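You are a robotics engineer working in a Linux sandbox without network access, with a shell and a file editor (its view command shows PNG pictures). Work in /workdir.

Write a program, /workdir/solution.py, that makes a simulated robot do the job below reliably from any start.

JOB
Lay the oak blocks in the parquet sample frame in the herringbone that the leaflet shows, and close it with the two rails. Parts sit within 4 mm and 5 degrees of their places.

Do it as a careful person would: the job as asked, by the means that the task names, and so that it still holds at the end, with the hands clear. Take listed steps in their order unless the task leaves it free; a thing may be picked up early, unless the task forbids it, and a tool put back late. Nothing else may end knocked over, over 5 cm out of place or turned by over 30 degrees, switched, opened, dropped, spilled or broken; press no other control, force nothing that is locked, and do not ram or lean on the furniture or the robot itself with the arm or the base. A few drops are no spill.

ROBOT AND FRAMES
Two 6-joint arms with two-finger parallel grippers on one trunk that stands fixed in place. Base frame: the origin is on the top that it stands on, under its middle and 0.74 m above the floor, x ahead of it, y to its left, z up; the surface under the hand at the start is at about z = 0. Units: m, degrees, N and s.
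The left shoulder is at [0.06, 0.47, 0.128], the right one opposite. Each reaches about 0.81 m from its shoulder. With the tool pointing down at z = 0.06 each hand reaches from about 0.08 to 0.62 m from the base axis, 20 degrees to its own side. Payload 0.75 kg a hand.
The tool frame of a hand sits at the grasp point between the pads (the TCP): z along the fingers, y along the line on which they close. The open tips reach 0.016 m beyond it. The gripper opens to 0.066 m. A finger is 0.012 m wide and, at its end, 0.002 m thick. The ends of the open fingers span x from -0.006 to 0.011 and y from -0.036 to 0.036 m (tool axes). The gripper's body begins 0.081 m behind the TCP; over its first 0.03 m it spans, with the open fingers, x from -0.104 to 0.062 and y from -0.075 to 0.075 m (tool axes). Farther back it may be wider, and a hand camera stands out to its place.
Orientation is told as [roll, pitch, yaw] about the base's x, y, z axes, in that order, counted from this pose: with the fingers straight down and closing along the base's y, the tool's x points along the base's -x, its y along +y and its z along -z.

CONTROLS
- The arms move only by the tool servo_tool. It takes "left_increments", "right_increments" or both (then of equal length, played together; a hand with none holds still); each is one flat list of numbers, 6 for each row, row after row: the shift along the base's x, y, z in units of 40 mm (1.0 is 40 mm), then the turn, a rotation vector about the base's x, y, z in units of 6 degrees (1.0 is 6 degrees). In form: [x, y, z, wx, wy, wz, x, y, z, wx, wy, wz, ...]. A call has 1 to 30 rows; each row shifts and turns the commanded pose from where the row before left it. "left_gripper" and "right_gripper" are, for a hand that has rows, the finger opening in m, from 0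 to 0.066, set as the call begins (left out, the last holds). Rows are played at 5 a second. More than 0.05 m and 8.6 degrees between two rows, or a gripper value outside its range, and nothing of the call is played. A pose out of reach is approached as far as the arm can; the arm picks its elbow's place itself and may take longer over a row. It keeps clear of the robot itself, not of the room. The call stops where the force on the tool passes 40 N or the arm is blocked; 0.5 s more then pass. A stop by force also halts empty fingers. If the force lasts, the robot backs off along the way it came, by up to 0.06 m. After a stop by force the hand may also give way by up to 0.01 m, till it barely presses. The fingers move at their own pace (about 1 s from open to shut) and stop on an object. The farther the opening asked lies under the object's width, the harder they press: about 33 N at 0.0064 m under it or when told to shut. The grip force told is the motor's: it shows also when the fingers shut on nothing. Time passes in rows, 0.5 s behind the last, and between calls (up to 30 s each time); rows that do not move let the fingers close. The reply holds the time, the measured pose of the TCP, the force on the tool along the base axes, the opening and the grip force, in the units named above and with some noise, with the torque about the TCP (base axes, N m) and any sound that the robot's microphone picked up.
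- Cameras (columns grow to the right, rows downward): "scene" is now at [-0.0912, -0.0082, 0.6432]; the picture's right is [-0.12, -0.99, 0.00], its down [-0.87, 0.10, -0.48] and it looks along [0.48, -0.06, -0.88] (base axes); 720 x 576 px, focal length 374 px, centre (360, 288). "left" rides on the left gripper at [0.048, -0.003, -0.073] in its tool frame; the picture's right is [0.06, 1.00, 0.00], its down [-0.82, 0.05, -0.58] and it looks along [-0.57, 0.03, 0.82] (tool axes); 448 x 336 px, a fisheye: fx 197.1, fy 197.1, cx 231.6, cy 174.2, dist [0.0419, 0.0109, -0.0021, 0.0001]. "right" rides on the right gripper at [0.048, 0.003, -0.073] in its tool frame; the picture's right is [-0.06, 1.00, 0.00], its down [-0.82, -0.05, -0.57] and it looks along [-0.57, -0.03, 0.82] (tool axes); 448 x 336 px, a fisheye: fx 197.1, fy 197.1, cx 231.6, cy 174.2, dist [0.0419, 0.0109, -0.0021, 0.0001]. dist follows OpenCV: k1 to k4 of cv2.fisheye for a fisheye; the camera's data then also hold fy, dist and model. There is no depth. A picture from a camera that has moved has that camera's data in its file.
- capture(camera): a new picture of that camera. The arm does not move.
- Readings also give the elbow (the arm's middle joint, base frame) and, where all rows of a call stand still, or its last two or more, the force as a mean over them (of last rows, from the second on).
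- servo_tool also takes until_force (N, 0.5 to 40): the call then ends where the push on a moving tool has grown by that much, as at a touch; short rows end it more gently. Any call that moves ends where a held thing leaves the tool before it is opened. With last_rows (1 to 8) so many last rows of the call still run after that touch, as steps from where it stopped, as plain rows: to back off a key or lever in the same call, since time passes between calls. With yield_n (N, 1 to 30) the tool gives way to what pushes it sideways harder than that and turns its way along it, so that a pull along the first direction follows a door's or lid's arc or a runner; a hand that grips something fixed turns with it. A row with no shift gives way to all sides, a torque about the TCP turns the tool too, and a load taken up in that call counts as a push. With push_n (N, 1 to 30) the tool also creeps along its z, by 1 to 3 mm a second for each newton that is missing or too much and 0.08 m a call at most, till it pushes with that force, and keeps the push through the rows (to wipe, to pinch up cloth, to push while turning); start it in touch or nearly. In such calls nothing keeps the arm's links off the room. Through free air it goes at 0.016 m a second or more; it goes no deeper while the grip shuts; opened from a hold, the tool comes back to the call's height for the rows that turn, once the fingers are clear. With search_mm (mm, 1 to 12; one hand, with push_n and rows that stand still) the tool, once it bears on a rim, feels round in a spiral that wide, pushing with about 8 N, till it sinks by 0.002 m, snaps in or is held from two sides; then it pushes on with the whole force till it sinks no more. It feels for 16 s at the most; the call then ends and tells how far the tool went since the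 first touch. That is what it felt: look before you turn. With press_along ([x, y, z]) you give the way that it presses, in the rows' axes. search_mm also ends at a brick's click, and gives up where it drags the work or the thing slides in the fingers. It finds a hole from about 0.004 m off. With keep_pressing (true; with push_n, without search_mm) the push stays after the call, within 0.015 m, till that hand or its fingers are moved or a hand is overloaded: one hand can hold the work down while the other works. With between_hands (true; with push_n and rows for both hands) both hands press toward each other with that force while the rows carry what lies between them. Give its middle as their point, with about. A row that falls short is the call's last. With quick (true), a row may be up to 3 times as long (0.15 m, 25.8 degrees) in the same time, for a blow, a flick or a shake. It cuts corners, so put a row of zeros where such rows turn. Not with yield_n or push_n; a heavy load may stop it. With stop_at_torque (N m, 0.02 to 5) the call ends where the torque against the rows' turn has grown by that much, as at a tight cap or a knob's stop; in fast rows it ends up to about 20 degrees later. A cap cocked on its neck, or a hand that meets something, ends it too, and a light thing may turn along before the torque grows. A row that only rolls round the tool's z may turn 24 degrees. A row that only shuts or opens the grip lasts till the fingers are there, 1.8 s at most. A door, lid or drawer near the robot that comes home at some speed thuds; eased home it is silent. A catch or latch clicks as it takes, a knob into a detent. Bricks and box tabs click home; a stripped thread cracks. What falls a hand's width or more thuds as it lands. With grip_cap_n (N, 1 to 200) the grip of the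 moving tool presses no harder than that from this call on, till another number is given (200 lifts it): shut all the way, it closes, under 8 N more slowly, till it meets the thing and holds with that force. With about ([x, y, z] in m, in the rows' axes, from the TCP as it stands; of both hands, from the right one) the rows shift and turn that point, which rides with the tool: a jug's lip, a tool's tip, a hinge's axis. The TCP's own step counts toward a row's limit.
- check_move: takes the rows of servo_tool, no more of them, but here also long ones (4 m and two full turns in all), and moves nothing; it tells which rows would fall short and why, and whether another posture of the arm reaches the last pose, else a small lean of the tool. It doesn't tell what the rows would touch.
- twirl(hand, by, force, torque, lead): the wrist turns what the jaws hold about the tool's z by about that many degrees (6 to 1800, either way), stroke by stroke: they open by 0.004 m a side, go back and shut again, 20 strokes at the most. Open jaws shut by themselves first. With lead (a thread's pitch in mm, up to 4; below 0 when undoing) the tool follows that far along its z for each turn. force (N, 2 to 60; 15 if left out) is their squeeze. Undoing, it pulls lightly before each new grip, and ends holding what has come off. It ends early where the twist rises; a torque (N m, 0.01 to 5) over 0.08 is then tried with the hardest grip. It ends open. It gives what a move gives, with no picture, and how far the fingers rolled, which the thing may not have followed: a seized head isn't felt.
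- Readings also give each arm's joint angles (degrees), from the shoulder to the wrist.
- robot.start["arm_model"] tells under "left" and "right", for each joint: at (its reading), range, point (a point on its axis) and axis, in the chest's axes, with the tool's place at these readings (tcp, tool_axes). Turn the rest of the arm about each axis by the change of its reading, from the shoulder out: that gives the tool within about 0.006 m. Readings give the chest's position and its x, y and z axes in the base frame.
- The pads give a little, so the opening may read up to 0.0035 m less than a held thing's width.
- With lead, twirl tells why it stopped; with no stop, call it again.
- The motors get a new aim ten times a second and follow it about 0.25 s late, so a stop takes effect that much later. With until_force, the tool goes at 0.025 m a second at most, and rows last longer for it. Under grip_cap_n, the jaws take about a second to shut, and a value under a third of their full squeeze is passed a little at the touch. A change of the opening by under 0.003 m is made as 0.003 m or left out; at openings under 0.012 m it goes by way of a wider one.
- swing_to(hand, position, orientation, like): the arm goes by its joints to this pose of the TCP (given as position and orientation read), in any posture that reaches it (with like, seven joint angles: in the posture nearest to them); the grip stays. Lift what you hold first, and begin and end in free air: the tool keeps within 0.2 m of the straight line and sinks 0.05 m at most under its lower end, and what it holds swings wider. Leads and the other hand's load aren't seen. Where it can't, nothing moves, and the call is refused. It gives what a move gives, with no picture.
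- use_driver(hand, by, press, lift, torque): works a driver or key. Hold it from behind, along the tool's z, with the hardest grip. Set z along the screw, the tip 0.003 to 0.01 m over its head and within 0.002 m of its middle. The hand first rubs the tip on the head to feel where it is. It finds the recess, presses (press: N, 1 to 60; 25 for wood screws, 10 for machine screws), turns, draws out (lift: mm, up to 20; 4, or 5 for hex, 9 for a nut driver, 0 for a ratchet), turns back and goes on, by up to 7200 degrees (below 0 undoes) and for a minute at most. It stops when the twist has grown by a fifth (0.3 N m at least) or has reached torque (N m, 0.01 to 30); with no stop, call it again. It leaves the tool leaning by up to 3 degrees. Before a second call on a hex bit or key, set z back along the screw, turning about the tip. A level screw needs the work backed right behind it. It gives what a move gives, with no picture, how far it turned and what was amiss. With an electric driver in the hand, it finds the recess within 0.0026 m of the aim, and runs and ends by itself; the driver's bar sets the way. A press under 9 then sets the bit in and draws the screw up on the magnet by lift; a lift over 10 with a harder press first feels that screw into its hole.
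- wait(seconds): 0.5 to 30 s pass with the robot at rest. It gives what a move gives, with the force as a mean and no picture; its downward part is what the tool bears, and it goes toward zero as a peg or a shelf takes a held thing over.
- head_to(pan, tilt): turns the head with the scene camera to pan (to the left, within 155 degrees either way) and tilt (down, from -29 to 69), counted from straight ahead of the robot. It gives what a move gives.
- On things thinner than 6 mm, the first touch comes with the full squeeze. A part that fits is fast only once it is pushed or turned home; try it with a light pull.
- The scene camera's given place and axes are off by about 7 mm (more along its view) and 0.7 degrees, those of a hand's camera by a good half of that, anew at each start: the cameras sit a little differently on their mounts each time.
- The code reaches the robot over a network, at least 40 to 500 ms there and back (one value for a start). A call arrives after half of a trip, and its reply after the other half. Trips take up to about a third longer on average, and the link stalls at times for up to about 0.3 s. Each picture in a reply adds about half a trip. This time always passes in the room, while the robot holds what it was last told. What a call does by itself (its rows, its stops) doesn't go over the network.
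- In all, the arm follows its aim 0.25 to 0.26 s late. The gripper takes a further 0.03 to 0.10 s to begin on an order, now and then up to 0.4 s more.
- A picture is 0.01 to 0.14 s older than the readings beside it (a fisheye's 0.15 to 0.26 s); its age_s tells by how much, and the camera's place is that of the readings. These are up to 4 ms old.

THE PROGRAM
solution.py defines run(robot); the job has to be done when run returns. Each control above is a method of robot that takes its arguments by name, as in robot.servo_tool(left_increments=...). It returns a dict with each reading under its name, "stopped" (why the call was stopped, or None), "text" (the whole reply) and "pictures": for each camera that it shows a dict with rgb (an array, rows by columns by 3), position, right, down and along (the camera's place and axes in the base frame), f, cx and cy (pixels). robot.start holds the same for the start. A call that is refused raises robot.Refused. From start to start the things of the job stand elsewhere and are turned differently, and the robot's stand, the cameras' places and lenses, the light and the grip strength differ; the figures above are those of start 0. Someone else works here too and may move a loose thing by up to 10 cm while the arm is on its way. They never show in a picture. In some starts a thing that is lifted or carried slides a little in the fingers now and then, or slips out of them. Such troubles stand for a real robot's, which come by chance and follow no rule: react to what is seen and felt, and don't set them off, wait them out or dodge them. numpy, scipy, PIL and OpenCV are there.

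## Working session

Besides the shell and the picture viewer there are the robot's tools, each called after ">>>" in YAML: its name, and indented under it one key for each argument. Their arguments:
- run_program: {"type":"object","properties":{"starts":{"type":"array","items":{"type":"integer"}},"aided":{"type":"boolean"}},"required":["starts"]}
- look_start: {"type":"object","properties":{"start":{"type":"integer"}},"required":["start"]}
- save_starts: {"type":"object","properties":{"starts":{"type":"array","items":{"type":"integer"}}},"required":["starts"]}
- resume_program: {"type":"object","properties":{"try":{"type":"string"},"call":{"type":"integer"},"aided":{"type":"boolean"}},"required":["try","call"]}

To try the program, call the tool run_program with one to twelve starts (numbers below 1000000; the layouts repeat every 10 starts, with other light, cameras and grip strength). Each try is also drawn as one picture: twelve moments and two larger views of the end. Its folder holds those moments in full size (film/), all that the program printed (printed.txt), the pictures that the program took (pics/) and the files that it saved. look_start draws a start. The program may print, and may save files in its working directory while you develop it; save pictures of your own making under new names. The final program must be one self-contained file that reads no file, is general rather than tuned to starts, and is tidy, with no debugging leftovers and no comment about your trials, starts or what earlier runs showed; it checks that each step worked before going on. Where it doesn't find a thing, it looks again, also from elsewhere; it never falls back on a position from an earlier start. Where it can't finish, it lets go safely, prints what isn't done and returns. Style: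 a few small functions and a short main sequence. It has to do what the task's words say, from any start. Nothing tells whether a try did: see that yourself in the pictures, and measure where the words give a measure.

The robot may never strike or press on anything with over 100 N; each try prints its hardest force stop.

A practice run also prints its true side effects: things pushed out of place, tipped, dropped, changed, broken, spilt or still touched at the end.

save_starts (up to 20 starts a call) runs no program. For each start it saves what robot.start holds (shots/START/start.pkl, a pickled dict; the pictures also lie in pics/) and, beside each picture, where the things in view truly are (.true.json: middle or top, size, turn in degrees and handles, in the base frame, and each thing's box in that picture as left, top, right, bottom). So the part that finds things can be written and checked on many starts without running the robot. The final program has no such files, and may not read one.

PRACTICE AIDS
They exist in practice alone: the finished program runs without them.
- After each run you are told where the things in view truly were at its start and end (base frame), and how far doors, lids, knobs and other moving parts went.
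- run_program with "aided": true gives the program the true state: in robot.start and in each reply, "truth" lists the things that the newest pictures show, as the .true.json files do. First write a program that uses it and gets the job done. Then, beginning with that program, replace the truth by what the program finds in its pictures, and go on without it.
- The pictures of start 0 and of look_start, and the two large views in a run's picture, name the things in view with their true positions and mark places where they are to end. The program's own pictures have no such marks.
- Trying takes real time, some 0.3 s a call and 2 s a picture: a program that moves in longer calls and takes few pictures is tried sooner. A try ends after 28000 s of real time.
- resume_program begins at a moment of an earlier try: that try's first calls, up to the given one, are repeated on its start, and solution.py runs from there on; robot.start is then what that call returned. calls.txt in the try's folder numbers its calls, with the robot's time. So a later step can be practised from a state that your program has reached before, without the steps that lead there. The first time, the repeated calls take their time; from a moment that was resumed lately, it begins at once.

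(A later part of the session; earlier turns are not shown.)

```bash
cd /workdir && cat src/f_bench.py src/h_main.py; cat tmp/full.py tmp/devrun.py build.sh
```

```text
# ---------------------------------------------------------------- what is where

HEADROOM = 16 * MM
HEAD_POSES = [(0, 58), (-14, 62), (14, 62), (0, 50)]
CAMERA_SLACK = np.diag(np.repeat([0.4 * MM, 0.1 * DEG], 3) ** 2)
ARM_DRIFT = np.diag(np.r_[np.zeros(6), [0.3 * MM] * 3, np.zeros(3), [0.05 * DEG] * 6, np.zeros(12)] ** 2)


class Bench:
    """The two arms, and where the frame and the parts are as far as the cameras have told."""

    def __init__(self, robot):
        self.robot, self.arms = robot, [Arm(robot, "left"), Arm(robot, "right")]
        self.frame, self.fixed, self.pegs, self.parts, self.laid = None, [], [], [], {}
        self.head, self.earlier = None, None

    def in_frame(self, box):
        return box.at(self.frame @ box.T)

    def loose(self):
        return [part for part in self.parts if part not in self.laid.values()]

    def missing(self):
        kinds = list(PLACES)
        for part in self.parts:
            kinds.remove(next(kind for kind in kinds if alike(kind, part)))
        return kinds

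    def others(self, part):
        return [box for box in self.fixed + self.parts if box is not part]

    def room(self, points, but=None):
        """The distance from each point to the nearest thing."""
        middle = np.reshape(points, (-1, 3)).mean(0)
        near = [box for box in self.others(but) + self.pegs if box.distance(middle) < 0.2]
        return np.min([box.distance(points) for box in near] + [np.full(np.shape(points)[:-1], 0.1)], 0)

    def ceiling(self, but=None):
        """A height that clears everything on the table."""
        return max([FLOOR + THICK] + [box.corners()[:, 2].max() for box in self.others(but)]) + HEADROOM

    def travel(self, arm, goal, opening=None):
        """Take the hand to the goal over everything, clear of the leaflet and its own foot, with the other hand away."""
        for other in self.arms:
            if other is not arm and (other.side * other.tool[1, 3] < 0.42 or arm.side * goal[1, 3] < -0.1):
                self.park(other)
        here, there = (np.r_[tips_of(T), arm.roll(T) + arm.swing(T)] for T in (arm.tool, goal))
        height, farthest = self.ceiling(arm.load), 0.36
        if arm.load:
            height -= min(arm.load.at(T @ arm.in_hand).corners()[:, 2].min() - tips_of(T)[2] for T in (arm.tool, GRIP))
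            farthest = min(farthest, 0.43 - arm.load.size[0] / 2)
        stops = []
        if norm(here[:2] - there[:2]) < 0.03 and abs(here[3] - there[3]) < 0.3:
            height = max(here[2], there[2])
        else:
            for x, y, z, yaw in np.linspace(here, there, 5):
                out = np.r_[min(x, farthest), y] - arm.shoulder[:2]
                stops.append(upright(*arm.shoulder[:2] + out * max(0.205 / norm(out), 1), max(z, height), yaw))
        start, end = (raised(T, max(height - tips_of(T)[2], 0)) for T in (arm.tool, goal))
        arm.move(start, *stops, end, opening=opening)
        if arm.miss(goal) > 5 * MM:
            arm.move(goal, speed=0.1)

    def park(self, arm):
        if arm.miss(arm.park) > 0.02:
            self.travel(arm, arm.park)

    def survey(self):
        """Find the frame and the loose parts with the head camera; gives rough poses for those that are still missing."""
        for arm in self.arms:
            self.park(arm)
        guesses = []
        for head in sorted(HEAD_POSES, key=lambda head: head != self.head):
            if head != self.head:
                self.head = head
                self.robot.head_to(pan=head[0], tilt=head[1])
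            view = View(self.robot.capture(camera="scene")["pictures"]["scene"])
            maps = colour_maps(view)
            if self.frame is None:
                self.first_sight(view, maps)
            else:
                self.second_sight(view, maps)
            if not self.missing():
                self.earlier = overview(view)
                return []
            if self.earlier is not None and not guesses:
                guesses = [kind.at(T) for kind in self.missing() for T in changed_spots(view, maps, self.earlier, kind)]
        return guesses

    def first_sight(self, view, maps):
        frame = find_frame(view, maps)
        if frame is None:
            return
        self.fixed = [box.at(frame @ box.T) for box in FRAME]
        self.parts = find_on_table(view, maps, PLACES, self.fixed)
        for _ in range(2):
            freedoms = [Freedom([view], spread_of((0, 0, 7 * MM), (0.7 * DEG, 0.7 * DEG, 0)))]
            freedoms += [Freedom(group, sliding(10 * MM, 2 * DEG)) for group in [self.fixed] + [[p] for p in self.parts]]
            fit_edges(view, self.fixed + self.parts, [], freedoms)
        self.frame = self.fixed[0].T @ inv(FRAME[0].T)
        self.pegs = [self.in_frame(peg) for peg in PEGS]

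    def second_sight(self, view, maps):
        """Forget the loose parts in whose place the table shows, and look for those that are missing."""
        fit_edges(view, self.fixed + self.parts, [], [Freedom([view], spread_of(7 * MM, 0.7 * DEG))], 14)
        for part in self.loose():
            top = apply(part.T, part.section() * (0.9, 0.6, 0) + (0, 0, part.size[2] / 2))
            if sample(maps["table"], view.project(top)).mean() > 0.12:
                self.parts.remove(part)
        self.parts += find_on_table(view, maps, self.missing(), self.fixed + self.parts)

    def look(self, arm, part=None, doubt=4 * MM, fallen=False):
        """Take a picture with the hand's camera; learn where the hand is, what it holds, and where the part is."""
        arm.doubt = arm.doubt + ARM_DRIFT
        view, rates = arm.picture()
        mask_fingers(view, arm.tool, arm.opening)
        if arm.load:
            self.check_load(arm, view)
        prior = rates @ arm.doubt @ rates.T + CAMERA_SLACK
        camera = Freedom([view], np.linalg.cholesky(prior))
        held = [arm.load] if arm.load else []
        others = [p for p in self.parts if p is not part and p is not arm.load and norm(p.centre - view.eye) < 0.35]
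        freedoms = [Freedom([p], sliding(2 * MM, DEG) if p in self.loose() else sliding(0.4 * MM, 0.2 * DEG)) for p in others]
        boxes, focus = self.fixed + others, [part] if part else []
        reach = np.clip(3 * view.f[0] * np.sqrt(np.trace(prior[:3, :3]) / 0.15 ** 2 + np.trace(prior[3:, 3:])), 8, 44)
        tally = fit_edges(view, boxes, focus + held, [camera] + freedoms, reach)
        if part:
            if fallen and (found := find_fallen(view, part, boxes + self.pegs)):
                part.size, part.T = found.size, found.T
            freedoms.insert(0, Freedom([part], leeway(part, doubt)))
            fit_edges(view, [part], boxes, freedoms[:1], 0 if fallen else 30)
            tally = fit_edges(view, boxes + focus, held, [camera] + freedoms)
        self.view, self.tally = view, tally
        if not part and sum(counts[:, 1].sum() for counts in tally.values()) < 40:
            return
        if support(tally) < 0.5 or part and not confirmed(tally, part):
            for freedom in freedoms:
                freedom.set(0 * freedom.z)
            raise Trouble(f"the {arm.name} camera does not show {'the ' + name_of(part) if part else 'what it should'}")
        arm.learn(rates, prior, camera.step, camera.covariance)

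    def check_load(self, arm, view):
        """Measure how the part sits in the fingers: about as before, unless a slide fits the picture clearly better."""
        part, tool, best = arm.load, arm.tool, 0
        before = tool @ arm.in_hand
        for along, deep, pitch, reach, toll in ((0.7, 0.7, 0.7, 0, 0), (5, 2.5, 5, 24, 0.1)):
            part.T = before
            freedom = Freedom([part], spread_of(MM * np.r_[along, 0.4, deep], DEG * np.r_[0.4, pitch, 0.4], tool))
            tally = fit_edges(view, [part], self.others(part), [freedom], reach)
            if confirmed(tally, part) and support(tally) - toll > best:
                best, arm.in_hand = support(tally), inv(tool) @ part.T
            self.load_tally = tally if not toll else self.load_tally
        part.T = tool @ arm.in_hand
        if not best and tally[part][:, 1].sum() > 30:
            raise Trouble(f"the {name_of(part)} does not sit in the fingers as it should")

    def calibrate(self, arm):
        """Look at the frame from several sides, to learn how far this arm's readings are off."""
        middle = self.fixed[0].centre + (-0.02, 0.07 * arm.side, 0)
        middle[1] = np.clip(middle[1], arm.shoulder[1] - 0.44, arm.shoulder[1] + 0.44)
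        found, seen = False, 0
        for dx, height, yaw, lean in [(0, 0.16, 0, 0), (0, 0.07, 0, 0), (0, 0.1, -80, 0), (-0.02, 0.1, 50, 15),
                                      (-0.03, 0.12, -30, -15), (0, 0.06, -45, 0), (-0.03, 0.2, 20, 0)]:
            goal = upright(middle[0] + dx, middle[1], height, arm.side * yaw * DEG) @ pose(turn=(0, lean * DEG, 0))
            with suppress(Trouble):
                self.travel(arm, goal, OPEN)
                if not found and seen:
                    found = arm.measure_mount()
                self.look(arm)
                seen += 1
            if found and seen > 4:
                return
        raise Trouble(f"the {arm.name} hand could not be measured against the frame")
# ---------------------------------------------------------------- the job

def choose(bench, kind):
    """The loose part for this place: one that is in the way, else the one from the fitting side."""
    parts = sorted((p for p in bench.loose() if alike(p, kind)), key=lambda p: p.centre[1])
    places = sorted((p for p in PLACES if p not in bench.laid and alike(p, kind)), key=lambda p: p.centre[1])
    if not parts:
        raise Trouble(f"no {name_of(kind)} is to be seen")
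    in_the_way = [p for p in parts if p.centre[2] > THICK / 2 + MM or abs(p.centre[1]) < 0.1]
    return in_the_way[0] if in_the_way else parts[min(places.index(kind), len(parts) - 1)]


def examine(bench, part):
    """Find from high above how a part lies that is only known roughly; it is forgotten if it does not show."""
    if part not in bench.parts:
        bench.parts.append(part)
    arm = nearest_arm(bench, part)
    out = part.centre[:2] - arm.shoulder[:2]
    x, y = arm.shoulder[:2] + out * np.clip(norm(out), 0.21, 0.55) / norm(out)
    try:
        bench.travel(arm, upright(min(x, 0.41), y, 0.11, yaw_of(bench.frame) + np.pi / 4 * (y < 0)), OPEN)
        bench.look(arm, part, 2 * MM, fallen=True)
    except Trouble:
        bench.parts.remove(part)


def free_hands(bench):
    """Put down what is held, and draw the fingers out from between things."""
    for arm in bench.arms:
        if arm.load:
            put_aside(bench, arm)
        if tips_of(arm.tool)[2] < bench.ceiling() - 5 * MM:
            arm.grip(min(arm.opening + 4 * MM, OPEN))
            arm.move(drawn_back(arm.tool, 40 * MM), speed=0.06)


def take_stock(bench, suspect):
    """Look at everything anew, and closely at a part with which something went wrong."""
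    free_hands(bench)
    guesses = []
    if suspect in bench.parts:
        guesses.append(suspect.at(flat(*suspect.centre[:2], 0.02, yaw_of(suspect.T))))
        bench.parts.remove(suspect)
    before = list(bench.parts)
    guesses = bench.survey() + guesses
    for part in [part for part in bench.parts if suspect and part not in before]:
        examine(bench, part)
    for guess in guesses:
        if any(alike(guess, kind) for kind in bench.missing()):
            examine(bench, guess)


def fill(bench, kind):
    """Get a part into this place, starting over where a step fails."""
    part = None
    for _ in range(8):
        try:
            take_stock(bench, part)
            part = choose(bench, kind)
            (lay_rail if kind in RAILS else lay_block)(bench, part, bench.in_frame(kind))
            bench.laid[kind] = part
            return
        except Trouble as trouble:
            print(f"Trying again: {trouble}.")
    raise Trouble(f"the {name_of(kind)} could not be laid")


def tighten(bench):
    """Push in any block on the two open sides that would be in the way of a rail."""
    for kind in BLOCKS:
        edge = kind.corners()[:, :2].min(0) < np.min([block.corners()[:, :2].min(0) for block in BLOCKS], 0) + MM
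        place = bench.in_frame(kind)
        if edge.any():
            with suppress(Trouble):
                push_home(bench, nearest_arm(bench, place), bench.laid[kind], place, np.flatnonzero(edge))


def run(robot):
    bench = Bench(robot)
    for arm in bench.arms:
        arm.move(arm.park)
    bench.survey()
    for arm in bench.arms:
        bench.calibrate(arm)
    for kind in BLOCKS:
        fill(bench, kind)
    tighten(bench)
    for kind in RAILS:
        fill(bench, kind)
    for arm in bench.arms:
        bench.park(arm)
import sys; sys.path.insert(0,'/workdir/tmp')
import devrun
_run,_fill=run,fill
def fill(bench,kind):
    if kind in bench.laid: return
    bench.robot.bench=bench;bench.robot.checkpoint();_fill(bench,kind)
def run(robot):
    robot=devrun.Tap(robot);devrun.hook(globals(),robot)
    try:
        if RESUME:
            bench=robot.restore('/workdir/runs/'+RESUME);resumed(bench)
        else: _run(robot)
    finally:
        robot.save()
def resumed(bench):
    for kind in BLOCKS: fill(bench,kind)
    if RAILS[0] not in bench.laid: tighten(bench)
    for kind in RAILS: fill(bench,kind)
    for arm in bench.arms: bench.park(arm)
"""dev wrapper: logs all calls, annotates looks"""
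import pickle,time,os,numpy as np,cv2
np.set_printoptions(linewidth=200,suppress=True,precision=1)
class Tap:
    def __init__(s,robot): s._r=robot;s.start=robot.start;s.Refused=robot.Refused;s.log=[('start',{},robot.start)];s.n=0;s.truth=robot.start.get('truth');s.t=0;s.pic=0;s.start0=robot.start;s.lenient=0;s.looks=[]
    def __getattr__(s,k):
        if k.startswith('__'): raise AttributeError(k)
        f=getattr(s._r,k)
        def g(**kw):
            s.n+=1;r=f(**kw);s.log.append((k,kw,r));s.t=r.get('time',s.t)
            if r.get('truth'): s.truth=r['truth']
            if r.get('stopped') or 'sound' in r['text'] or 'heard' in r['text'] or 'reach' in r['text']: print('   #',s.n,[l for l in r['text'].split('\n') if not l.startswith(('left_','right_','chest','head','truth','left j','right j','time'))])
            return r
        return g
    def __reduce__(s): return (int,())
    def save(s): pickle.dump(s.log,open('log.pkl','wb'));pickle.dump(s.looks,open('looks.pkl','wb'))
    def checkpoint(s):
        b=s.bench;bx=lambda l:[(x.wood,x.size,x.T) for x in l];P=s.G['PLACES']
        d=dict(start={k:v for k,v in s.start0.items() if k!='pictures'},frame=b.frame,fixed=bx(b.fixed),pegs=bx(b.pegs),parts=bx(b.parts),laid={P.index(k):b.parts.index(v) for k,v in b.laid.items()},
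            arms=[dict({k:v for k,v in vars(a).items() if k not in('robot','chain','load')},load=b.parts.index(a.load) if a.load else None) for a in b.arms])
        pickle.dump(d,open('cp%d.pkl'%s.n,'wb'));print('CHECKPOINT',s.n)
    def restore(s,f):
        d=pickle.load(open(f,'rb'));G=s.G;s.start=s.start0=d['start'];b=G['Bench'](s);bx=lambda l:[G['Box'](*x) for x in l]
        b.frame=d['frame'];b.fixed,b.pegs,b.parts=bx(d['fixed']),bx(d['pegs']),bx(d['parts'])
        b.laid={G['PLACES'][k]:b.parts[v] for k,v in d['laid'].items()}
        for a,e in zip(b.arms,d['arms']):
            vars(a).update(e);a.load=None if e['load'] is None else b.parts[e['load']]
        s.bench=b;return b
def truth_boxes(G,T):
    o=[]
    for t in T or []:
        if 'leaf' in t['name']: continue
        w='light' if 'light' in t['name'] else 'dark' if 'dark' in t['name'] else 'rail'
        b=G['Box'](w,np.array(t['size']),G['flat'](*t['centre'],t['yaw']*np.pi/180));b.tilt=t.get('tilt',0);o.append(b)
    return o
def draw(G,view,boxes,sc=2,others=()):
    im=cv2.resize(view.rgb[:,:,::-1].clip(0,255).astype(np.uint8),None,fx=sc,fy=sc,interpolation=cv2.INTER_CUBIC)
    m=cv2.resize(view.clear,None,fx=sc,fy=sc,interpolation=cv2.INTER_NEAREST)
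    im[(m==0)&(cv2.dilate(m,np.ones((3,3)))>0)]=(255,128,0)
    pts,n,st,*_=G['edge_points'](view,boxes,others,4)
    if len(pts):
        px=view.project(pts);off,ma=G['edge_evidence'](view,px,n,st,4);ok=((ma>0.12)&(np.abs(off)<1.2)).any(1)
        for p,o in zip(px,ok):
            cv2.circle(im,tuple(np.rint(((p+.5)*sc-.5)*8).astype(int)),8,(0,255,0) if o else (0,0,255),-1,cv2.LINE_AA,3)
    return im
def hook(G,tap):
    tap.G=G;B=G['Bench'];look=B.look;inv=G['inv'];os.makedirs('dbg',exist_ok=True);D=np.pi/180
    def rel(F,b):
        T=inv(F)@b.T;return np.r_[T[:3,3]*1e3,(G['yaw_of'](T)/D+45)%90-45]
    def vs_truth(bench,part):
        if not tap.truth: return ''
        TF=G['flat'](.4045,.1575 if bench.frame[1,3]>.11 else .0575)
        c=[b for b in truth_boxes(G,tap.truth) if b.wood==part.wood and abs(b.size.max()-part.size[0])<.012]
        if not c: return ' (not in truth)'
        b=min(c,key=lambda b:np.linalg.norm(rel(TF,b)[:3]-rel(bench.frame,part)[:3]))
        s=' est-true '+str(rel(bench.frame,part)-rel(TF,b))
        pl=min([p for p in G['PLACES'] if G['alike'](p,part)],key=lambda p:np.linalg.norm(p.centre*1e3-rel(TF,b)[:3]))
        d=rel(TF,b)-rel(np.eye(4),pl)
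        if np.linalg.norm(d[:2])<45: s+=' TRUE-PLACE '+str(d)
        s+=' tilt %s'%b.tilt if b.tilt else ''
        return s
    def look2(bench,arm,part=None,*a,**k):
        t0=time.process_time();T0=arm.tool;ok='FAIL';bench.tally=None;P0=part and (part.size,part.T)
        try:
            r=look(bench,arm,part,*a,**k);ok='';return r
        except G['Trouble']:
            if not getattr(tap,'lenient',0) or part is None or part.centre[2]<.015: raise
        finally:
          if getattr(bench,'tally',None) is not None:
            if arm.load: arm.load.T=arm.tool@arm.in_hand
            g=G['gap'](T0,arm.tool);tl=bench.tally
            s='%d look%d %s %s sup %.2f/%d corr %s'%(tap.n,tap.pic,arm.name[0],ok,G['support'](tl),sum(v[:,1].sum() for v in tl.values()),np.r_[g[:3]*1e3,g[3:]/D])
            if part: s+=' %s %d/%d+%d/%d'%(G['name_of'](part),*tl[part].ravel())+('' if part.level else ' TILT %.0f'%(np.arccos(part.T[2,2])/D))+(' EDGE' if G['on_edge'](part) else '')+vs_truth(bench,part)
            if arm.load:
                h=arm.in_hand@G['DOWN'];s+=' load %d/%d+%d/%d '%tuple(bench.load_tally[arm.load].ravel())+str(np.r_[h[:3,3]*1e3,G['gap'](np.eye(4),h)[3:]/D])+vs_truth(bench,arm.load)
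            print(s,'%.1fs'%(time.process_time()-t0))
            v=bench.view;tap.looks.append(dict(n=tap.n,T=v.T,P0=P0,fallen=k.get('fallen'),clear=np.packbits(v.clear),frame=bench.frame,arm=arm.name,boxes=[(b.wood,b.size,b.T) for b in bench.fixed+bench.parts],part=(bench.fixed+bench.parts).index(part) if part else None,load=(bench.fixed+bench.parts).index(arm.load) if arm.load else None))
            cv2.imwrite('dbg/%03d.jpg'%tap.pic,draw(G,bench.view,bench.fixed+bench.parts));tap.pic+=1
    B.look=look2
    A=G['Arm'];settle=A.settle
    def settle2(arm,goal,*a,**k):
        n=tap.n;r=settle(arm,goal,*a,**k);g=G['gap'](goal,arm.tool)
        if not r or tap.n-n>4: print('   settle',tap.n-n,r,np.r_[g[:3]*1e3,g[3:]/D])
        return r
    A.settle=settle2
    mm=A.measure_mount
    def mm2(arm):
        r=mm(arm);print('   mount',r,arm.errors[:3]*1e3,arm.errors[3:6]/D);return r
    A.measure_mount=mm2
#!/bin/bash
# build.sh final | dev [RUN/cpN.pkl [extra.py]]
cd /workdir
python - "$@" <<'P'
import sys,glob
s='\n\n'.join(open(f).read() for f in sorted(glob.glob('src/*.py')))
if sys.argv[1]!='final':
    s+='\nRESUME=%r\n'%(sys.argv[2] if len(sys.argv)>2 else None)+open('tmp/full.py').read()
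    if len(sys.argv)>3: s+=open(sys.argv[3]).read()
open('solution.py','w').write(s)
P
python -c "import solution" && wc -l solution.py
```

```bash
cd /workdir && cat src/g_work.py
```

```text
# ---------------------------------------------------------------- picking up and putting down

DEEP, SHALLOW = 14 * MM, 8 * MM
PALM = np.array([(x, y, -0.081) for x in (-0.104, 0.062) for y in (-0.085, 0.085)])


def finger_outline(opening, depth):
    """Points on the outer faces of both fingers, this far up from their tips, in the axes of the tips."""
    y = opening / 2 + 2 * MM + 0.3 * depth
    return np.array([(x, side * y, 0) for x in (-8 * MM, 0, 8 * MM) for side in (1, -1)])


def palm_is_clear(bench, tool, part):
    corners = apply(tool, PALM)
    return corners[:, 2].min() > 0.08 or min(corners[:, 2].min(), bench.room(corners, part).min()) > 10 * MM


def best_grip(bench, arm, part, depth):
    """The tool's pose and opening with the most room around the fingers, near the part's middle, or None."""
    grips, slide = [], min(part.size[0] / 2 - 14 * MM, 48 * MM)
    spare = np.arange(3, 12.5, 1.5) * MM
    for T, along, lean, deep in product(same_poses(part), np.linspace(-slide, slide, 9), (0, -9, 9), (depth, 5.5 * MM)):
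        tips = T @ pose((along, 0, part.size[2] / 2 - deep), (lean * DEG, 0, 0))
        hold, fingers = tips @ GRIP, apply(tips, [finger_outline(part.size[1] + 2 * s, deep) for s in spare])
        margins = np.minimum(bench.room(fingers, part).min(1) + 2 * MM, spare) * (fingers[..., 2].min(1) > MM)
        cost = 0.2 * abs(along) + MM * (abs(arm.roll(hold)) / 2 + 1.2 * abs(lean) + 9 * (deep < depth))
        cost += 0.15 * max(apply(hold, PALM)[:, 0].max() - 0.49, 0)
        if margins.max() > 1.5 * MM:
            grips.append((cost - margins.max(), hold, part.size[1] + 2 * spare[margins.argmax()]))
    for _, hold, opening in sorted(grips, key=lambda grip: grip[0]):
        if palm_is_clear(bench, hold, part) and arm.reaches(hold, drawn_back(hold, 0.06)):
            return hold, opening
    return None


def approach(bench, arm, part, depth):
    """Hover over the part and measure it, till the grip that it calls for lies right under the hand."""
    grip = best_grip(bench, arm, part, depth)
    for _ in range(4):
        if grip is None:
            break
        bench.travel(arm, drawn_back(grip[0], depth + 30 * MM), OPEN)
        bench.look(arm, part)
        grip = best_grip(bench, arm, part, depth)
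        if grip and arm.miss(drawn_back(grip[0], depth + 30 * MM)) < 28 * MM:
            return grip
    raise Trouble(f"there is no room to grip the {name_of(part)}")


def pick(bench, arm, part, depth):
    """Take the part by its sides, with the fingertips this deep under its top."""
    hold, opening = approach(bench, arm, part, depth)
    arm.settle(drawn_back(hold, depth + 7 * MM), 2.5 * MM, opening=opening)
    if not arm.settle(hold, 2.5 * MM, tries=3) and arm.miss(hold) > 4 * MM:
        raise Trouble(f"the fingers did not get down around the {name_of(part)}")
    arm.grip(0)
    if part.wood == "rail" and (arm.opening < RAIL - 2.3 * MM) != on_edge(part):
        part.size = part.rolled().size
    arm.load, arm.in_hand = part, pose((inv(arm.tool) @ part.T)[:3, 3] * (1, 0, 1)) @ DOWN
    if not arm.holds():
        arm.load = None
        raise Trouble(f"the fingers did not close on the {name_of(part)}")
    arm.move(raised(hold, 25 * MM), speed=0.08)
    bench.look(arm)


def let_go(arm):
    """Open the fingers a little and draw them back."""
    part, tool, depth = arm.load, arm.tool, arm.depth()
    part.T, arm.load = tool @ arm.in_hand, None
    arm.grip(arm.opening + 7 * MM)
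    arm.move(drawn_back(tool, depth + 12 * MM), speed=0.06)


def lower(arm, T, margin):
    """Lower the held part straight to this pose; tells whether it got all the way down."""
    goal = T @ inv(arm.in_hand)
    arm.settle(raised(goal, THICK + 5 * MM), np.clip(0.55 * margin, 1.5 * MM, 3 * MM), arm.load.size[0] / 2, tries=8)
    arm.move(raised(goal, 3 * MM), speed=0.04, touching=True)
    for press in (1.5 * MM, 3 * MM):
        if arm.tool[2, 3] < goal[2, 3] + 8 * MM:
            arm.move(raised(goal, -press), speed=0.03, touching=True)
        if arm.tool[2, 3] < goal[2, 3] + press:
            return True
    return False


def free_spot(bench, arm):
    """A pose for the held part on the table, clear of everything; a part on edge leans so far that it will topple."""
    part, spots = arm.load, []
    leans = np.array([-1, 1]) * (np.arctan2(*part.size[1:]) + 12 * DEG) if on_edge(part) else [0]
    places = list(product((0.135, 0.15), np.arange(-0.08, 0.081, 0.02), [np.pi / 2]))
    places += product(np.arange(0.24, 0.4, 0.03), arm.side * np.arange(0.22, 0.56, 0.03), [0])
    for (x, y, yaw), half_turn, lean in product(places, (0, np.pi), leans):
        T = flat(x, y, 0, yaw + half_turn) @ pose(turn=(lean, 0, 0))
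        T = raised(T, -part.at(T).corners()[:, 2].min())
        room = bench.room(apply(flat(x, y, THICK / 2, yaw), part.section()), part).min() - 0.03 * (lean != 0)
        cost = 0.02 * abs(y) + MM * abs(arm.roll(T @ GRIP)) + 0.05 * (lean != 0 and x < 0.2)
        spots.append((cost - min(room, 0.025), T))
    for _, T in sorted(spots, key=lambda spot: spot[0]):
        tool = T @ inv(arm.in_hand)
        if palm_is_clear(bench, tool, part) and arm.reaches(tool, raised(tool, 0.05)):
            return T
    raise Trouble(f"there is no room to put the {name_of(part)} down")


def put_aside(bench, arm):
    """Put the held part down flat on the table, if possible where both hands reach it."""
    part, spot = arm.load, free_spot(bench, arm)
    bench.travel(arm, raised(spot, FLOOR + THICK + HEADROOM) @ inv(arm.in_hand))
    with suppress(Trouble):
        bench.look(arm)
    if arm.load:
        lower(arm, spot, 10 * MM)
        let_go(arm)
    if on_edge(part):
        part.size = part.rolled().size
        raise Trouble(f"the {name_of(part)} lay on its edge and was turned over")
    part.T = flat(*part.centre[:2], THICK / 2, yaw_of(part.T))


def heading(place):
    """The part's pose at a place such that the hand's camera looks toward the walls."""
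    return place.T @ flat(yaw=np.pi / 2) if np.isclose(place.size[0], place.size[1]) else place.T


def reaches_place(arm, place):
    return arm.reaches(*(flat(0, y, z) @ heading(place) @ GRIP for y, z in product((0, -0.015), (0, 0.05))))


def bring(bench, part, place, depth):
    """Carry the part to above its place; by way of the table where that takes the other hand or a better grip."""
    for _ in range(3):
        arms = [arm for arm in bench.arms if best_grip(bench, arm, part, depth)]
        if not arms:
            raise Trouble(f"no hand can take the {name_of(part)}")
        arm = min(arms, key=lambda arm: norm(arm.shoulder - place.centre) - reaches_place(arm, place))
        direct = reaches_place(arm, place) and part.level and not on_edge(part)
        pick(bench, arm, part, depth if direct else DEEP)
        if direct and not on_edge(part) and abs(arm.in_hand[0, 3]) < 30 * MM and arm.depth() > 5 * MM:
            bench.travel(arm, raised(heading(place), THICK + HEADROOM) @ inv(arm.in_hand))
            return arm
        put_aside(bench, arm)
    raise Trouble(f"the {name_of(part)} could not be brought to its place")


def take_over(bench, arm, *goals):
    """This arm if it reaches the goals, else the other one."""
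    for arm in [arm] + bench.arms:
        if arm.reaches(*goals):
            return arm
    raise Trouble("neither hand reaches that far")


def point_at(bench, arm, goal, clearance):
    """Bring the shut fingertips to this far over the goal."""
    if norm(gap(arm.tool, goal)[:3]) > 0.2 or abs(gap(arm.tool, goal)[5]) > 100 * DEG:
        bench.travel(arm, raised(goal, 0.05), OPEN)
        bench.look(arm)
    arm.move(raised(goal, clearance + 8 * MM), opening=0)
    arm.settle(raised(goal, clearance), 2.5 * MM)


def inspect(bench, arm, part, doubt=3 * MM):
    """Measure a part in the frame from over its outer corner, where both of its free sides show."""
    extent = np.abs(bench.frame[:3, :2].T @ part.T[:3, :3]) @ np.minimum(part.size, 0.13)
    above = upright(*(part.centre - bench.frame[:3, :2] @ extent / 2.4)[:2], 0.075, yaw_of(bench.frame) + 45 * DEG)
    arm = take_over(bench, arm, above)
    bench.travel(arm, above, OPEN)
    bench.look(arm, part, doubt)
    return arm


def nearest_arm(bench, box):
    return min(bench.arms, key=lambda arm: norm(arm.shoulder - box.centre))


# ---------------------------------------------------------------- laying the blocks

def landing(bench, arm, place):
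    """The pose close to its place at which the held block and the fingers go down with the most room, and that room."""
    part = arm.load
    fingers = apply(inv(GRIP @ arm.in_hand), finger_outline(part.size[1], arm.depth())) * (1, 1, 0)
    points = np.vstack([part.section(), fingers]) + (0, 0, 3 * MM)
    steps = -np.r_[2:9, 10:16, 18:33:2] * MM
    shifts = np.array([(x, y) for x in steps for y in steps if max(x, y) > -16 * MM]) @ bench.frame[:3, :2].T
    best = (-np.inf, None, 0)
    for turn in np.arange(-9, 10, 1.5) * DEG:
        T = heading(place) @ flat(yaw=turn)
        margin = bench.room(apply(T, points) + shifts[:, None], part).min(1)
        score = np.minimum(margin, 5 * MM) - 0.04 * norm(shifts) - 0.003 * abs(turn)
        if score.max() > best[0]:
            best = (score.max(), pose(shifts[score.argmax()]) @ T, margin[score.argmax()])
    if best[2] < 0.5 * MM:
        raise Trouble(f"there is no room for the {name_of(part)} at its place")
    return best[1:]


def set_in(bench, arm, place):
    """Set the held block down on the board next to its place."""
    part = arm.load
    for _ in range(4):
        bench.look(arm)
        T, margin = landing(bench, arm, place)
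        if lower(arm, T, margin):
            let_go(arm)
            part.T = flat(*part.centre[:2], T[2, 3], yaw_of(part.T))
            return
        arm.move(raised(T, THICK + 12 * MM) @ inv(arm.in_hand), speed=0.06)
    raise Trouble(f"the {name_of(part)} did not go down to the board")


def push_line(bench, part, place, axis):
    """The tool's poses behind the part and a little beyond where the part is home, along an axis of the frame."""
    way, aside, yaw = bench.frame[:3, axis], bench.frame[:3, 1 - axis], yaw_of(heading(place))
    stout = 8 * MM if abs(flat(yaw=yaw)[:3, 0] @ way) > 0.7 else 5 * MM
    fingers, best = apply(flat(yaw=yaw), finger_outline(0, 4 * MM)), (-np.inf, None)
    for offset in np.arange(-14, 15, 2) * MM:
        line = part.centre + aside * offset
        face = line - way * (0.2 - cast(line - way * 0.2, way[None], [part])[0][0])
        to_go = (place.centre - face) @ way - np.abs(way @ place.T[:3, :3]) @ place.size / 2
        start, end = face - way * (stout + 6 * MM), face + way * (to_go - stout + 4 * MM) + aside * MM
        room = bench.room(np.linspace(start, face - way * stout, 3)[:, None] + fingers, part).min()
        if min(room, 4.5 * MM) - 0.05 * abs(offset) > best[0]:
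            best = (min(room, 4.5 * MM) - 0.05 * abs(offset), (upright(*start, yaw), upright(*end, yaw)))
    return best[1]


def push(bench, arm, part, place, axis):
    """Push the block home along one axis of the frame with the shut fingertips."""
    start, end = push_line(bench, part, place, axis)
    arm = take_over(bench, arm, start, end, raised(start, 0.05))
    point_at(bench, arm, start, 18 * MM)
    if not arm.settle(start, 3 * MM, tries=3):
        raise Trouble(f"the fingers did not get down behind the {name_of(part)}")
    arm.move(end, speed=0.03, touching=True)
    way = bench.frame[:3, axis]
    back = pose(-10 * MM * way) @ end
    arm.move(back, raised(back, 24 * MM), speed=0.08)
    part.T = flat(*part.centre + way * ((place.centre - part.centre) @ way), yaw_of(heading(place)))
    return arm


def overhang(bench, part, place):
    """How far the part stands out from its place on the two open sides."""
    ours, theirs = (apply(inv(bench.frame), box.corners())[:, :2].min(0) for box in (part, place))
    return theirs - ours


def push_home(bench, arm, part, place, free_axes=(0, 1)):
    """Push the block on its long side and on its end, till the camera shows it home."""
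    side = int(abs(heading(place)[:3, 1] @ bench.frame[:3, 1]) > 0.7)
    for allowed in np.array([1.0, 1.0, 1.3, 1.6, 2.0]) * MM:
        arm = inspect(bench, arm, part)
        axes = [axis for axis in (side, 1 - side) if axis in free_axes and overhang(bench, part, place)[axis] > allowed]
        if not axes and misfit(part, place) < 3.2 * MM:
            return
        for axis in axes:
            arm = push(bench, arm, part, place, axis)
    raise Trouble(f"the {name_of(part)} does not go home")


def beside(bench, part, place):
    """Whether the block lies on the board so near its place that pushes get it there."""
    turn = min(norm(gap(T, place.T)[3:]) for T in same_poses(part))
    on_board = part.level and not on_edge(part) and abs(part.centre[2] - place.centre[2]) < 2 * MM
    return on_board and turn < 12 * DEG and misfit(part, place) < 0.04 and overhang(bench, part, place).min() > -3 * MM


def lay_block(bench, part, place):
    arm = nearest_arm(bench, place)
    if not beside(bench, part, place):
        hemmed_in = place.size[0] < 1.5 * CELL and min(place.distance(peg.centre) for peg in bench.pegs) < 20 * MM
        arm = bring(bench, part, place, SHALLOW if hemmed_in else DEEP)
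        set_in(bench, arm, place)
    push_home(bench, arm, part, place)


# ---------------------------------------------------------------- closing with the rails

def rail_axes(bench, place):
    """The ways along a rail toward the wall at its end, across it toward the blocks, and up; each is 1 mm long."""
    along = place.T[:3, 0]
    return MM * np.array([along, bench.frame[:3, :2].sum(1) - along, (0, 0, 1)])


def thread_rail(bench, arm, place):
    """Rest the held rail on its pegs, slide it up to the wall, then sideways till it sinks; tells whether it did."""
    bench.look(arm)
    axes, seat, depth = rail_axes(bench, place), place.T @ inv(arm.in_hand), arm.depth() / MM

    def slide(*offsets):
        arm.move(*(pose(offset @ axes) @ seat for offset in offsets), speed=0.015, touching=True)
        return np.linalg.solve(axes.T, gap(seat, arm.tool)[:3])

    arm.settle(pose((-7, -4.5, 25) @ axes) @ seat, 1.8 * MM, place.size[0] / 2, tries=6)
    along, across, height = slide((-7, -4.5, 12))
    if height < 17.5:
        along, across, rest = slide((-7, -4.5, 12), (6, -4.5, 12))
        for sweep in (6, -5, 5):
            _, across, height = slide((along - 0.3, across, 9), (along - 0.3, sweep, 6))
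            if height < min(rest - 2, 10.5):
                slide((along - 0.5, 0, height))
                arm.load.T, arm.load = place.T, None
                arm.grip(arm.opening + 5 * MM)
                slide(*((along, sweep, depth + 2.5) for sweep in (0, 5, -4.5, 4, 0)))
                slide((along, 0, 30))
                return True
    slide((along - 2, across, THICK / MM + 12))
    return False


def press_rail(bench, arm, place, offset):
    """Press the rail down with the shut fingertips, rocking it while it stands high; tells whether it is down."""
    top = apply(place.T, (offset, 0, THICK / 2))
    spot, across = upright(*top, yaw_of(place.T)), rail_axes(bench, place)[1]
    point_at(bench, arm, spot, 20 * MM)
    arm.move(raised(spot, -3 * MM), speed=0.03, touching=True)
    for _ in range(4):
        height = arm.tool[2, 3] - spot[2, 3]
        if height > 2.5 * MM:
            pressed = raised(spot, height - 7 * MM)
            arm.move(*(pose(sweep * across) @ pressed for sweep in (0, 5, -5, 0)), speed=0.015, touching=True)
    height = arm.tool[2, 3] - spot[2, 3]
    arm.move(raised(spot, 26 * MM), speed=0.06)
    return height < 2.5 * MM


def lay_rail(bench, part, place):
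    arm = nearest_arm(bench, place)
    if on_edge(part) or misfit(part, place) > 4 * MM:
        arm = bring(bench, part, place, SHALLOW)
        if not any(thread_rail(bench, arm, place) for _ in range(4)):
            raise Trouble(f"the {name_of(part)} does not find its pegs")
    reach = min(place.size[0] / 4, 0.06)
    if not any(all([press_rail(bench, arm, place, offset) for offset in (reach, -reach)]) for _ in range(2)):
        raise Trouble(f"the {name_of(part)} does not go down on its pegs")
    part.T = place.T
    inspect(bench, arm, part, MM)
    if misfit(part, place) > 2.5 * MM:
        raise Trouble(f"the {name_of(part)} is not on its pegs")
```

```bash
cd /workdir && cat runs/019_start13/printed.txt | cut -c1-260; ls runs/019_start13 runs/019_start13/dbg
```

```text
7 look0 l  sup 0.98/496 corr [-1.  10.2 -5.8  0.5  2.2 -1. ] 0.1s
   mount False [-0.1  0.8  0.3] [0.  0.1 0. ]
13 look1 l  sup 0.96/455 corr [ 1.5 -1.2  1.2  0.  -0.  -0. ] 0.1s
   mount True [-2.8 -0.9  7. ] [ 0.2  0.2 -0.1]
19 look2 l  sup 0.84/459 corr [-0.7 -0.1 -0.1  0.3 -0.1 -0.1] 0.1s
23 look3 l  sup 0.96/497 corr [ 0.6  0.1  0.4 -0.1 -0.1  0. ] 0.1s
26 look4 l  sup 0.98/488 corr [-0.3 -0.6  0.8 -0.1 -0.  -0.1] 0.1s
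31 look5 r  sup 0.97/433 corr [-4.3  5.8  1.6  1.2  0.8 -0.1] 0.2s
   mount True [-2.4 -2.4  0.6] [-0.1 -0.   0.3]
37 look6 r  sup 0.97/297 corr [-0.2 -0.1 -0.4  0.   0.3 -0.1] 0.1s
41 look7 r  sup 0.98/284 corr [ 0.6 -0.  -0.1  0.3 -0.1  0.1] 0.1s
44 look8 r  sup 0.99/407 corr [-1.   0.5  0.2  0.1 -0.1 -0. ] 0.1s
47 look9 r  sup 0.99/435 corr [ 0.1  0.2  0.6  0.1 -0.1 -0. ] 0.1s
CHECKPOINT 47
52 look10 l  sup 0.97/309 corr [-1.4  2.  -0.3  0.1  0.2  0.1] long dark block 100/100+30/30 est-true [-0.6  1.4  0.  -0.1] 0.2s
59 look11 l  sup 0.95/143 corr [-0.1  0.2  0.7 -0.  -0.1  0. ] load 89/93+16/17 [ 2.   0.1 12.7 -0.   0.  -0.1] est-true [-0.3  1.9  0.9 -0.1] 0.1s
62 look12 l  sup 0.96/215 corr [-0.4 -0.4  0.2 -0.   0.  -0. ] load 83/86+16/18 [ 1.7  0.  12.3 -0.   0.2 -0.1] est-true [-0.2  0.3  0.9 -0.1] TRUE-PLACE [-1.  -0.7 35.   0. ] tilt 1 0.1s
70 look13 l  sup 0.96/560 corr [ 0.5  0.4 -0.2  0.1 -0.   0.1] long dark block 80/89+35/36 est-true [-0.2  0.3  0.  -0. ] TRUE-PLACE [ -6.  -11.6   0.    0. ] 0.2s
83 look14 l  sup 0.97/553 corr [ 0.3  0.2 -0.1 -0.  -0.   0. ] long dark block 80/91+33/35 est-true [0.5 0.4 0.  0.5] TRUE-PLACE [-1.  -0.7  0.   0. ] 0.2s
CHECKPOINT 83
90 look15 l  sup 0.96/438 corr [-0.8  0.4  0.2  0.   0.  -0.1] short dark block 67/67+32/32 est-true [-0.6  1.4  0.  -0.6] 0.2s
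96 look16 l  sup 0.97/232 corr [-0.2  0.5  0.7  0.  -0.   0. ] load 64/67+50/50 [ 3.7  0.  10.9 -0.  -0.1 -0.1] est-true [-0.7  1.5  0.8  0.5] 0.1s
99 look17 l  sup 0.98/219 corr [ 0.7 -0.7 -0.9  0.   0.   0.1] load 46/49+34/34 [ 3.5  0.1 11.2 -0.1 -0.1 -0.1] est-true [ 0.1  1.1 -1.   0.2] TRUE-PLACE [ 2.2 -0.9 34.   0. ] tilt 1 0.1s
108 look18 l  sup 0.96/520 corr [-0.4  0.2  1.1 -0.2 -0.   0.1] short dark block 64/72+42/43 est-true [-0.2 -0.2  0.   0.1] TRUE-PLACE [ -6.8 -12.    0.    0. ] 0.2s
112 look19 r  sup 0.81/406 corr [ 0.6 -0.9 -0.2  0.1 -0.1 -0.1] 0.1s
126 look20 r FAIL sup 0.83/465 corr [-0.   0.1  0.4  0.   0.   0. ] short dark block 0/45+11/35 est-true [59.8 26.9  0.   0. ] 0.2s
Trying again: the right camera does not show the short dark block.
Traceback (most recent call last):
  File "solution.py", line 1467, in run
    else: _run(robot)
          ~~~~^^^^^^^
  File "solution.py", line 1448, in run
    fill(bench, kind)
    ~~~~^^^^^^^^^^^^^
  File "solution.py", line 1461, in fill
    bench.robot.bench=bench;bench.robot.checkpoint();_fill(bench,kind)
                                                     ~~~~~^^^^^^^^^^^^
  File "solution.py", line 1420, in fill
    take_stock(bench, part)
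    ~~~~~~~~~~^^^^^^^^^^^^^
  File "solution.py", line 1412, in take_stock
    examine(bench, guess)
    ~~~~~~~^^^^^^^^^^^^^^
  File "solution.py", line 1384, in examine
    bench.look(arm, part, 2 * MM, fallen=True)
    ~~~~~~~~~~^^^^^^^^^^^^^^^^^^^^^^^^^^^^^^^^
  File "/workdir/tmp/devrun.py", line 65, in look2
    r=look(bench,arm,part,*a,**k);ok='';return r
  File "solution.py", line 972, in look
    if fallen and (found := find_fallen(view, part, boxes + self.pegs)):
                            ~~~~~~~~~~~^^^^^^^^^^^^^^^^^^^^^^^^^^^^^^^
  File "solution.py", line 584, in find_fallen
    tally = fit_edges(view, [box], others, [Freedom([box], leeway(box, 7 * MM))], 24)
  File "solution.py", line 360, in fit_edges
    points, normals, steps, index, on_end = edge_points(view, boxes, others, 8 if width > 6 else 4)
                                            ~~~~~~~~~~~^^^^^^^^^^^^^^^^^^^^^^^^^^^^^^^^^^^^^^^^^^^^
  File "solution.py", line 272, in edge_points
    (front, ahead), (back, behind) = (look_of(view, pixels + s * 1.2 * normals, boxes) for s in (1, -1))
    ^^^^^^^^^^^^^^^^^^^^^^^^^^^^^^
  File "solution.py", line 272, in <genexpr>
    (front, ahead), (back, behind) = (look_of(view, pixels + s * 1.2 * normals, boxes) for s in (1, -1))
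                                      ~~~~~~~^^^^^^^^^^^^^^^^^^^^^^^^^^^^^^^^^^^^^^^^^
  File "solution.py", line 244, in look_of
    base = np.array([COLOUR[b.wood] for b in boxes] + [COLOUR["table"]])[index]
                     ~~~~~~^^^^^^^^
KeyError: 'peg'
runs/019_start13:
calls.txt
cp47.pkl
cp83.pkl
dbg
film
film.png
log.pkl
looks.pkl
pics
printed.txt
solution.py

runs/019_start13/dbg:
000.jpg
001.jpg
002.jpg
003.jpg
004.jpg
005.jpg
006.jpg
007.jpg
008.jpg
009.jpg
010.jpg
011.jpg
012.jpg
013.jpg
014.jpg
015.jpg
016.jpg
017.jpg
018.jpg
019.jpg
020.jpg
```

```bash
cd /workdir && cat runs/019_start10/printed.txt | cut -c1-400 | head -60
```

```text
11 look0 l  sup 0.98/516 corr [-3.   3.5 -1.7 -0.3 -0.4 -2.8] 0.1s
   mount True [-4.6 -2.2  6.1] [-0.3 -0.1  1.2]
17 look1 l  sup 0.94/400 corr [-0.5  0.7 -0.2  0.  -0.  -0.1] 0.1s
20 look2 l  sup 0.93/387 corr [ 1.9  1.  -1.1 -0.1 -0.5 -0.2] 0.1s
23 look3 l  sup 0.98/440 corr [-0.5 -1.7  0.3 -0.  -0.  -0.2] 0.1s
26 look4 l  sup 0.95/436 corr [-0.8  0.5 -0.2 -0.1  0.  -0.1] 0.1s
30 look5 r  sup 0.97/396 corr [-6.3 11.6  6.9  0.3 -1.4 -4.6] 0.2s
   mount True [ 3.7 -0.1 -6. ] [ 0.  -0.1  0.4]
36 look6 r  sup 0.98/239 corr [-0.6 -0.4 -0.2 -0.1  0.1  0.1] 0.1s
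39 look7 r  sup 0.98/266 corr [ 0.5  0.6 -0.  -0.4  0.1 -0.2] 0.1s
42 look8 r  sup 0.97/400 corr [-0.9 -0.4  0.2 -0.  -0.1  0. ] 0.1s
45 look9 r  sup 0.96/449 corr [ 0.1  0.1  0.2  0.1 -0.   0.1] 0.1s
CHECKPOINT 45
51 look10 l  sup 0.93/312 corr [-1.1  1.6  2.4  0.4  0.2 -0.1] long dark block 96/96+13/13 est-true [-0.2  1.8  0.   0.1] 0.2s
   # 53 ["left hand out of reach, approached as far as the arm can: row 1 (row 1: the arm would meet the robot's body; short by 0.007 m and 0.0 degrees)"]
Trying again: the left arm was stopped on its way.
61 look11 l  sup 0.93/518 corr [ 0.   0.7  0.3  0.1  0.1 -0. ] long dark block 94/94+15/16 est-true [-0.2  2.3  0.   0. ] 0.3s
64 look12 l  sup 0.93/321 corr [-0.3 -0.1 -0.3  0.  -0.1 -0. ] long dark block 99/99+13/13 est-true [-0.1  2.   0.   0. ] 0.1s
   # 66 ["left hand out of reach, approached as far as the arm can: row 1 (row 1: the arm would meet the robot's body; short by 0.006 m and 0.0 degrees)"]
Trying again: the left arm was stopped on its way.
74 look13 l  sup 0.92/516 corr [0.2 0.2 0.1 0.  0.1 0. ] long dark block 94/94+15/15 est-true [-0.   2.1  0.   0.1] 0.4s
77 look14 l  sup 0.93/318 corr [-0.  -0.2 -0.1  0.1 -0.  -0. ] long dark block 99/99+13/13 est-true [-0.1  2.   0.   0. ] 0.1s
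   # 79 ["left hand out of reach, approached as far as the arm can: row 1 (row 1: the arm would meet the robot's body; short by 0.007 m and 0.0 degrees)"]
Trying again: the left arm was stopped on its way.
86 look15 l  sup 0.93/517 corr [-0.   0.3 -0.   0.   0.1  0. ] long dark block 93/94+15/15 est-true [-0.1  2.2  0.   0.1] 0.4s
89 look16 l  sup 0.91/321 corr [-0.2 -0.1 -0.3  0.  -0.  -0. ] long dark block 100/100+13/13 est-true [-0.   1.9  0.   0. ] 0.1s
   # 91 ["left hand out of reach, approached as far as the arm can: row 1 (row 1: the arm would meet the robot's body; short by 0.008 m and 0.0 degrees)"]
Trying again: the left arm was stopped on its way.
99 look17 l  sup 0.93/518 corr [ 0.   0.2 -0.1  0.   0.   0. ] long dark block 95/95+17/17 est-true [-0.2  2.   0.   0.1] 0.4s
102 look18 l  sup 0.93/317 corr [-0.2 -0.1 -0.1 -0.  -0.1 -0. ] long dark block 99/99+13/13 est-true [0.1 1.9 0.  0. ] 0.1s
   # 104 ["left hand out of reach, approached as far as the arm can: row 1 (row 1: the arm would meet the robot's body; short by 0.008 m and 1.0 degrees)"]
Trying again: the left arm was stopped on its way.
112 look19 l  sup 0.93/521 corr [ 0.   0.1 -0.   0.   0.2  0. ] long dark block 94/94+15/16 est-true [-0.   2.1  0.   0. ] 0.3s
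115 look20 l  sup 0.91/317 corr [-0.2 -0.1 -0.1 -0.1 -0.1 -0. ] long dark block 99/99+13/13 est-true [-0.   1.8  0.   0.1] 0.1s
   # 117 ["left hand out of reach, approached as far as the arm can: row 1 (row 1: the arm would meet the robot's body; short by 0.006 m and 0.0 degrees)"]
Trying again: the left arm was stopped on its way.
125 look21 l  sup 0.96/533 corr [-0.   0.3  0.3  0.   0.   0.1] long dark block 95/95+17/17 est-true [0.1 2.1 0.  0.1] 0.4s
128 look22 l  sup 0.93/321 corr [-0.3  0.   0.1 -0.  -0.1 -0. ] long dark block 98/98+13/13 est-true [0.  1.8 0.  0.1] 0.2s
   # 130 ["left hand out of reach, approached as far as the arm can: row 1 (row 1: the arm would meet the robot's body; short by 0.008 m and 1.0 degrees)"]
Trying again: the left arm was stopped on its way.
138 look23 l  sup 0.94/522 corr [-0.1  0.  -0.2  0.   0.1 -0. ] long dark block 95/95+16/16 est-true [-0.   1.9  0.  -0. ] 0.3s
141 look24 l  sup 0.89/321 corr [-0.2 -0.1 -0.4  0.  -0.1 -0. ] long dark block 99/99+14/14 est-true [0.  1.7 0.  0. ] 0.2s
   # 143 ["left hand out of reach, approached as far as the arm can: row 1 (row 1: the arm would meet the robot's body; short by 0.008 m and 0.0 degrees)"]
Trying again: the left arm was stopped on its way.
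Traceback (most recent call last):
  File "solution.py", line 1467, in run
    else: _run(robot)
          ~~~~^^^^^^^
  File "solution.py", line 1448, in run
    fill(bench, kind)
    ~~~~^^^^^^^^^^^^^
  File "solution.py", line 1461, in fill
    bench.robot.bench=bench;bench.robot.checkpoint();_fill(bench,kind)
                                                     ~~~~~^^^^^^^^^^^^
  File "solution.py", line 1427, in fill
    raise Trouble(f"the {name_of(kind)} could not be laid")
```

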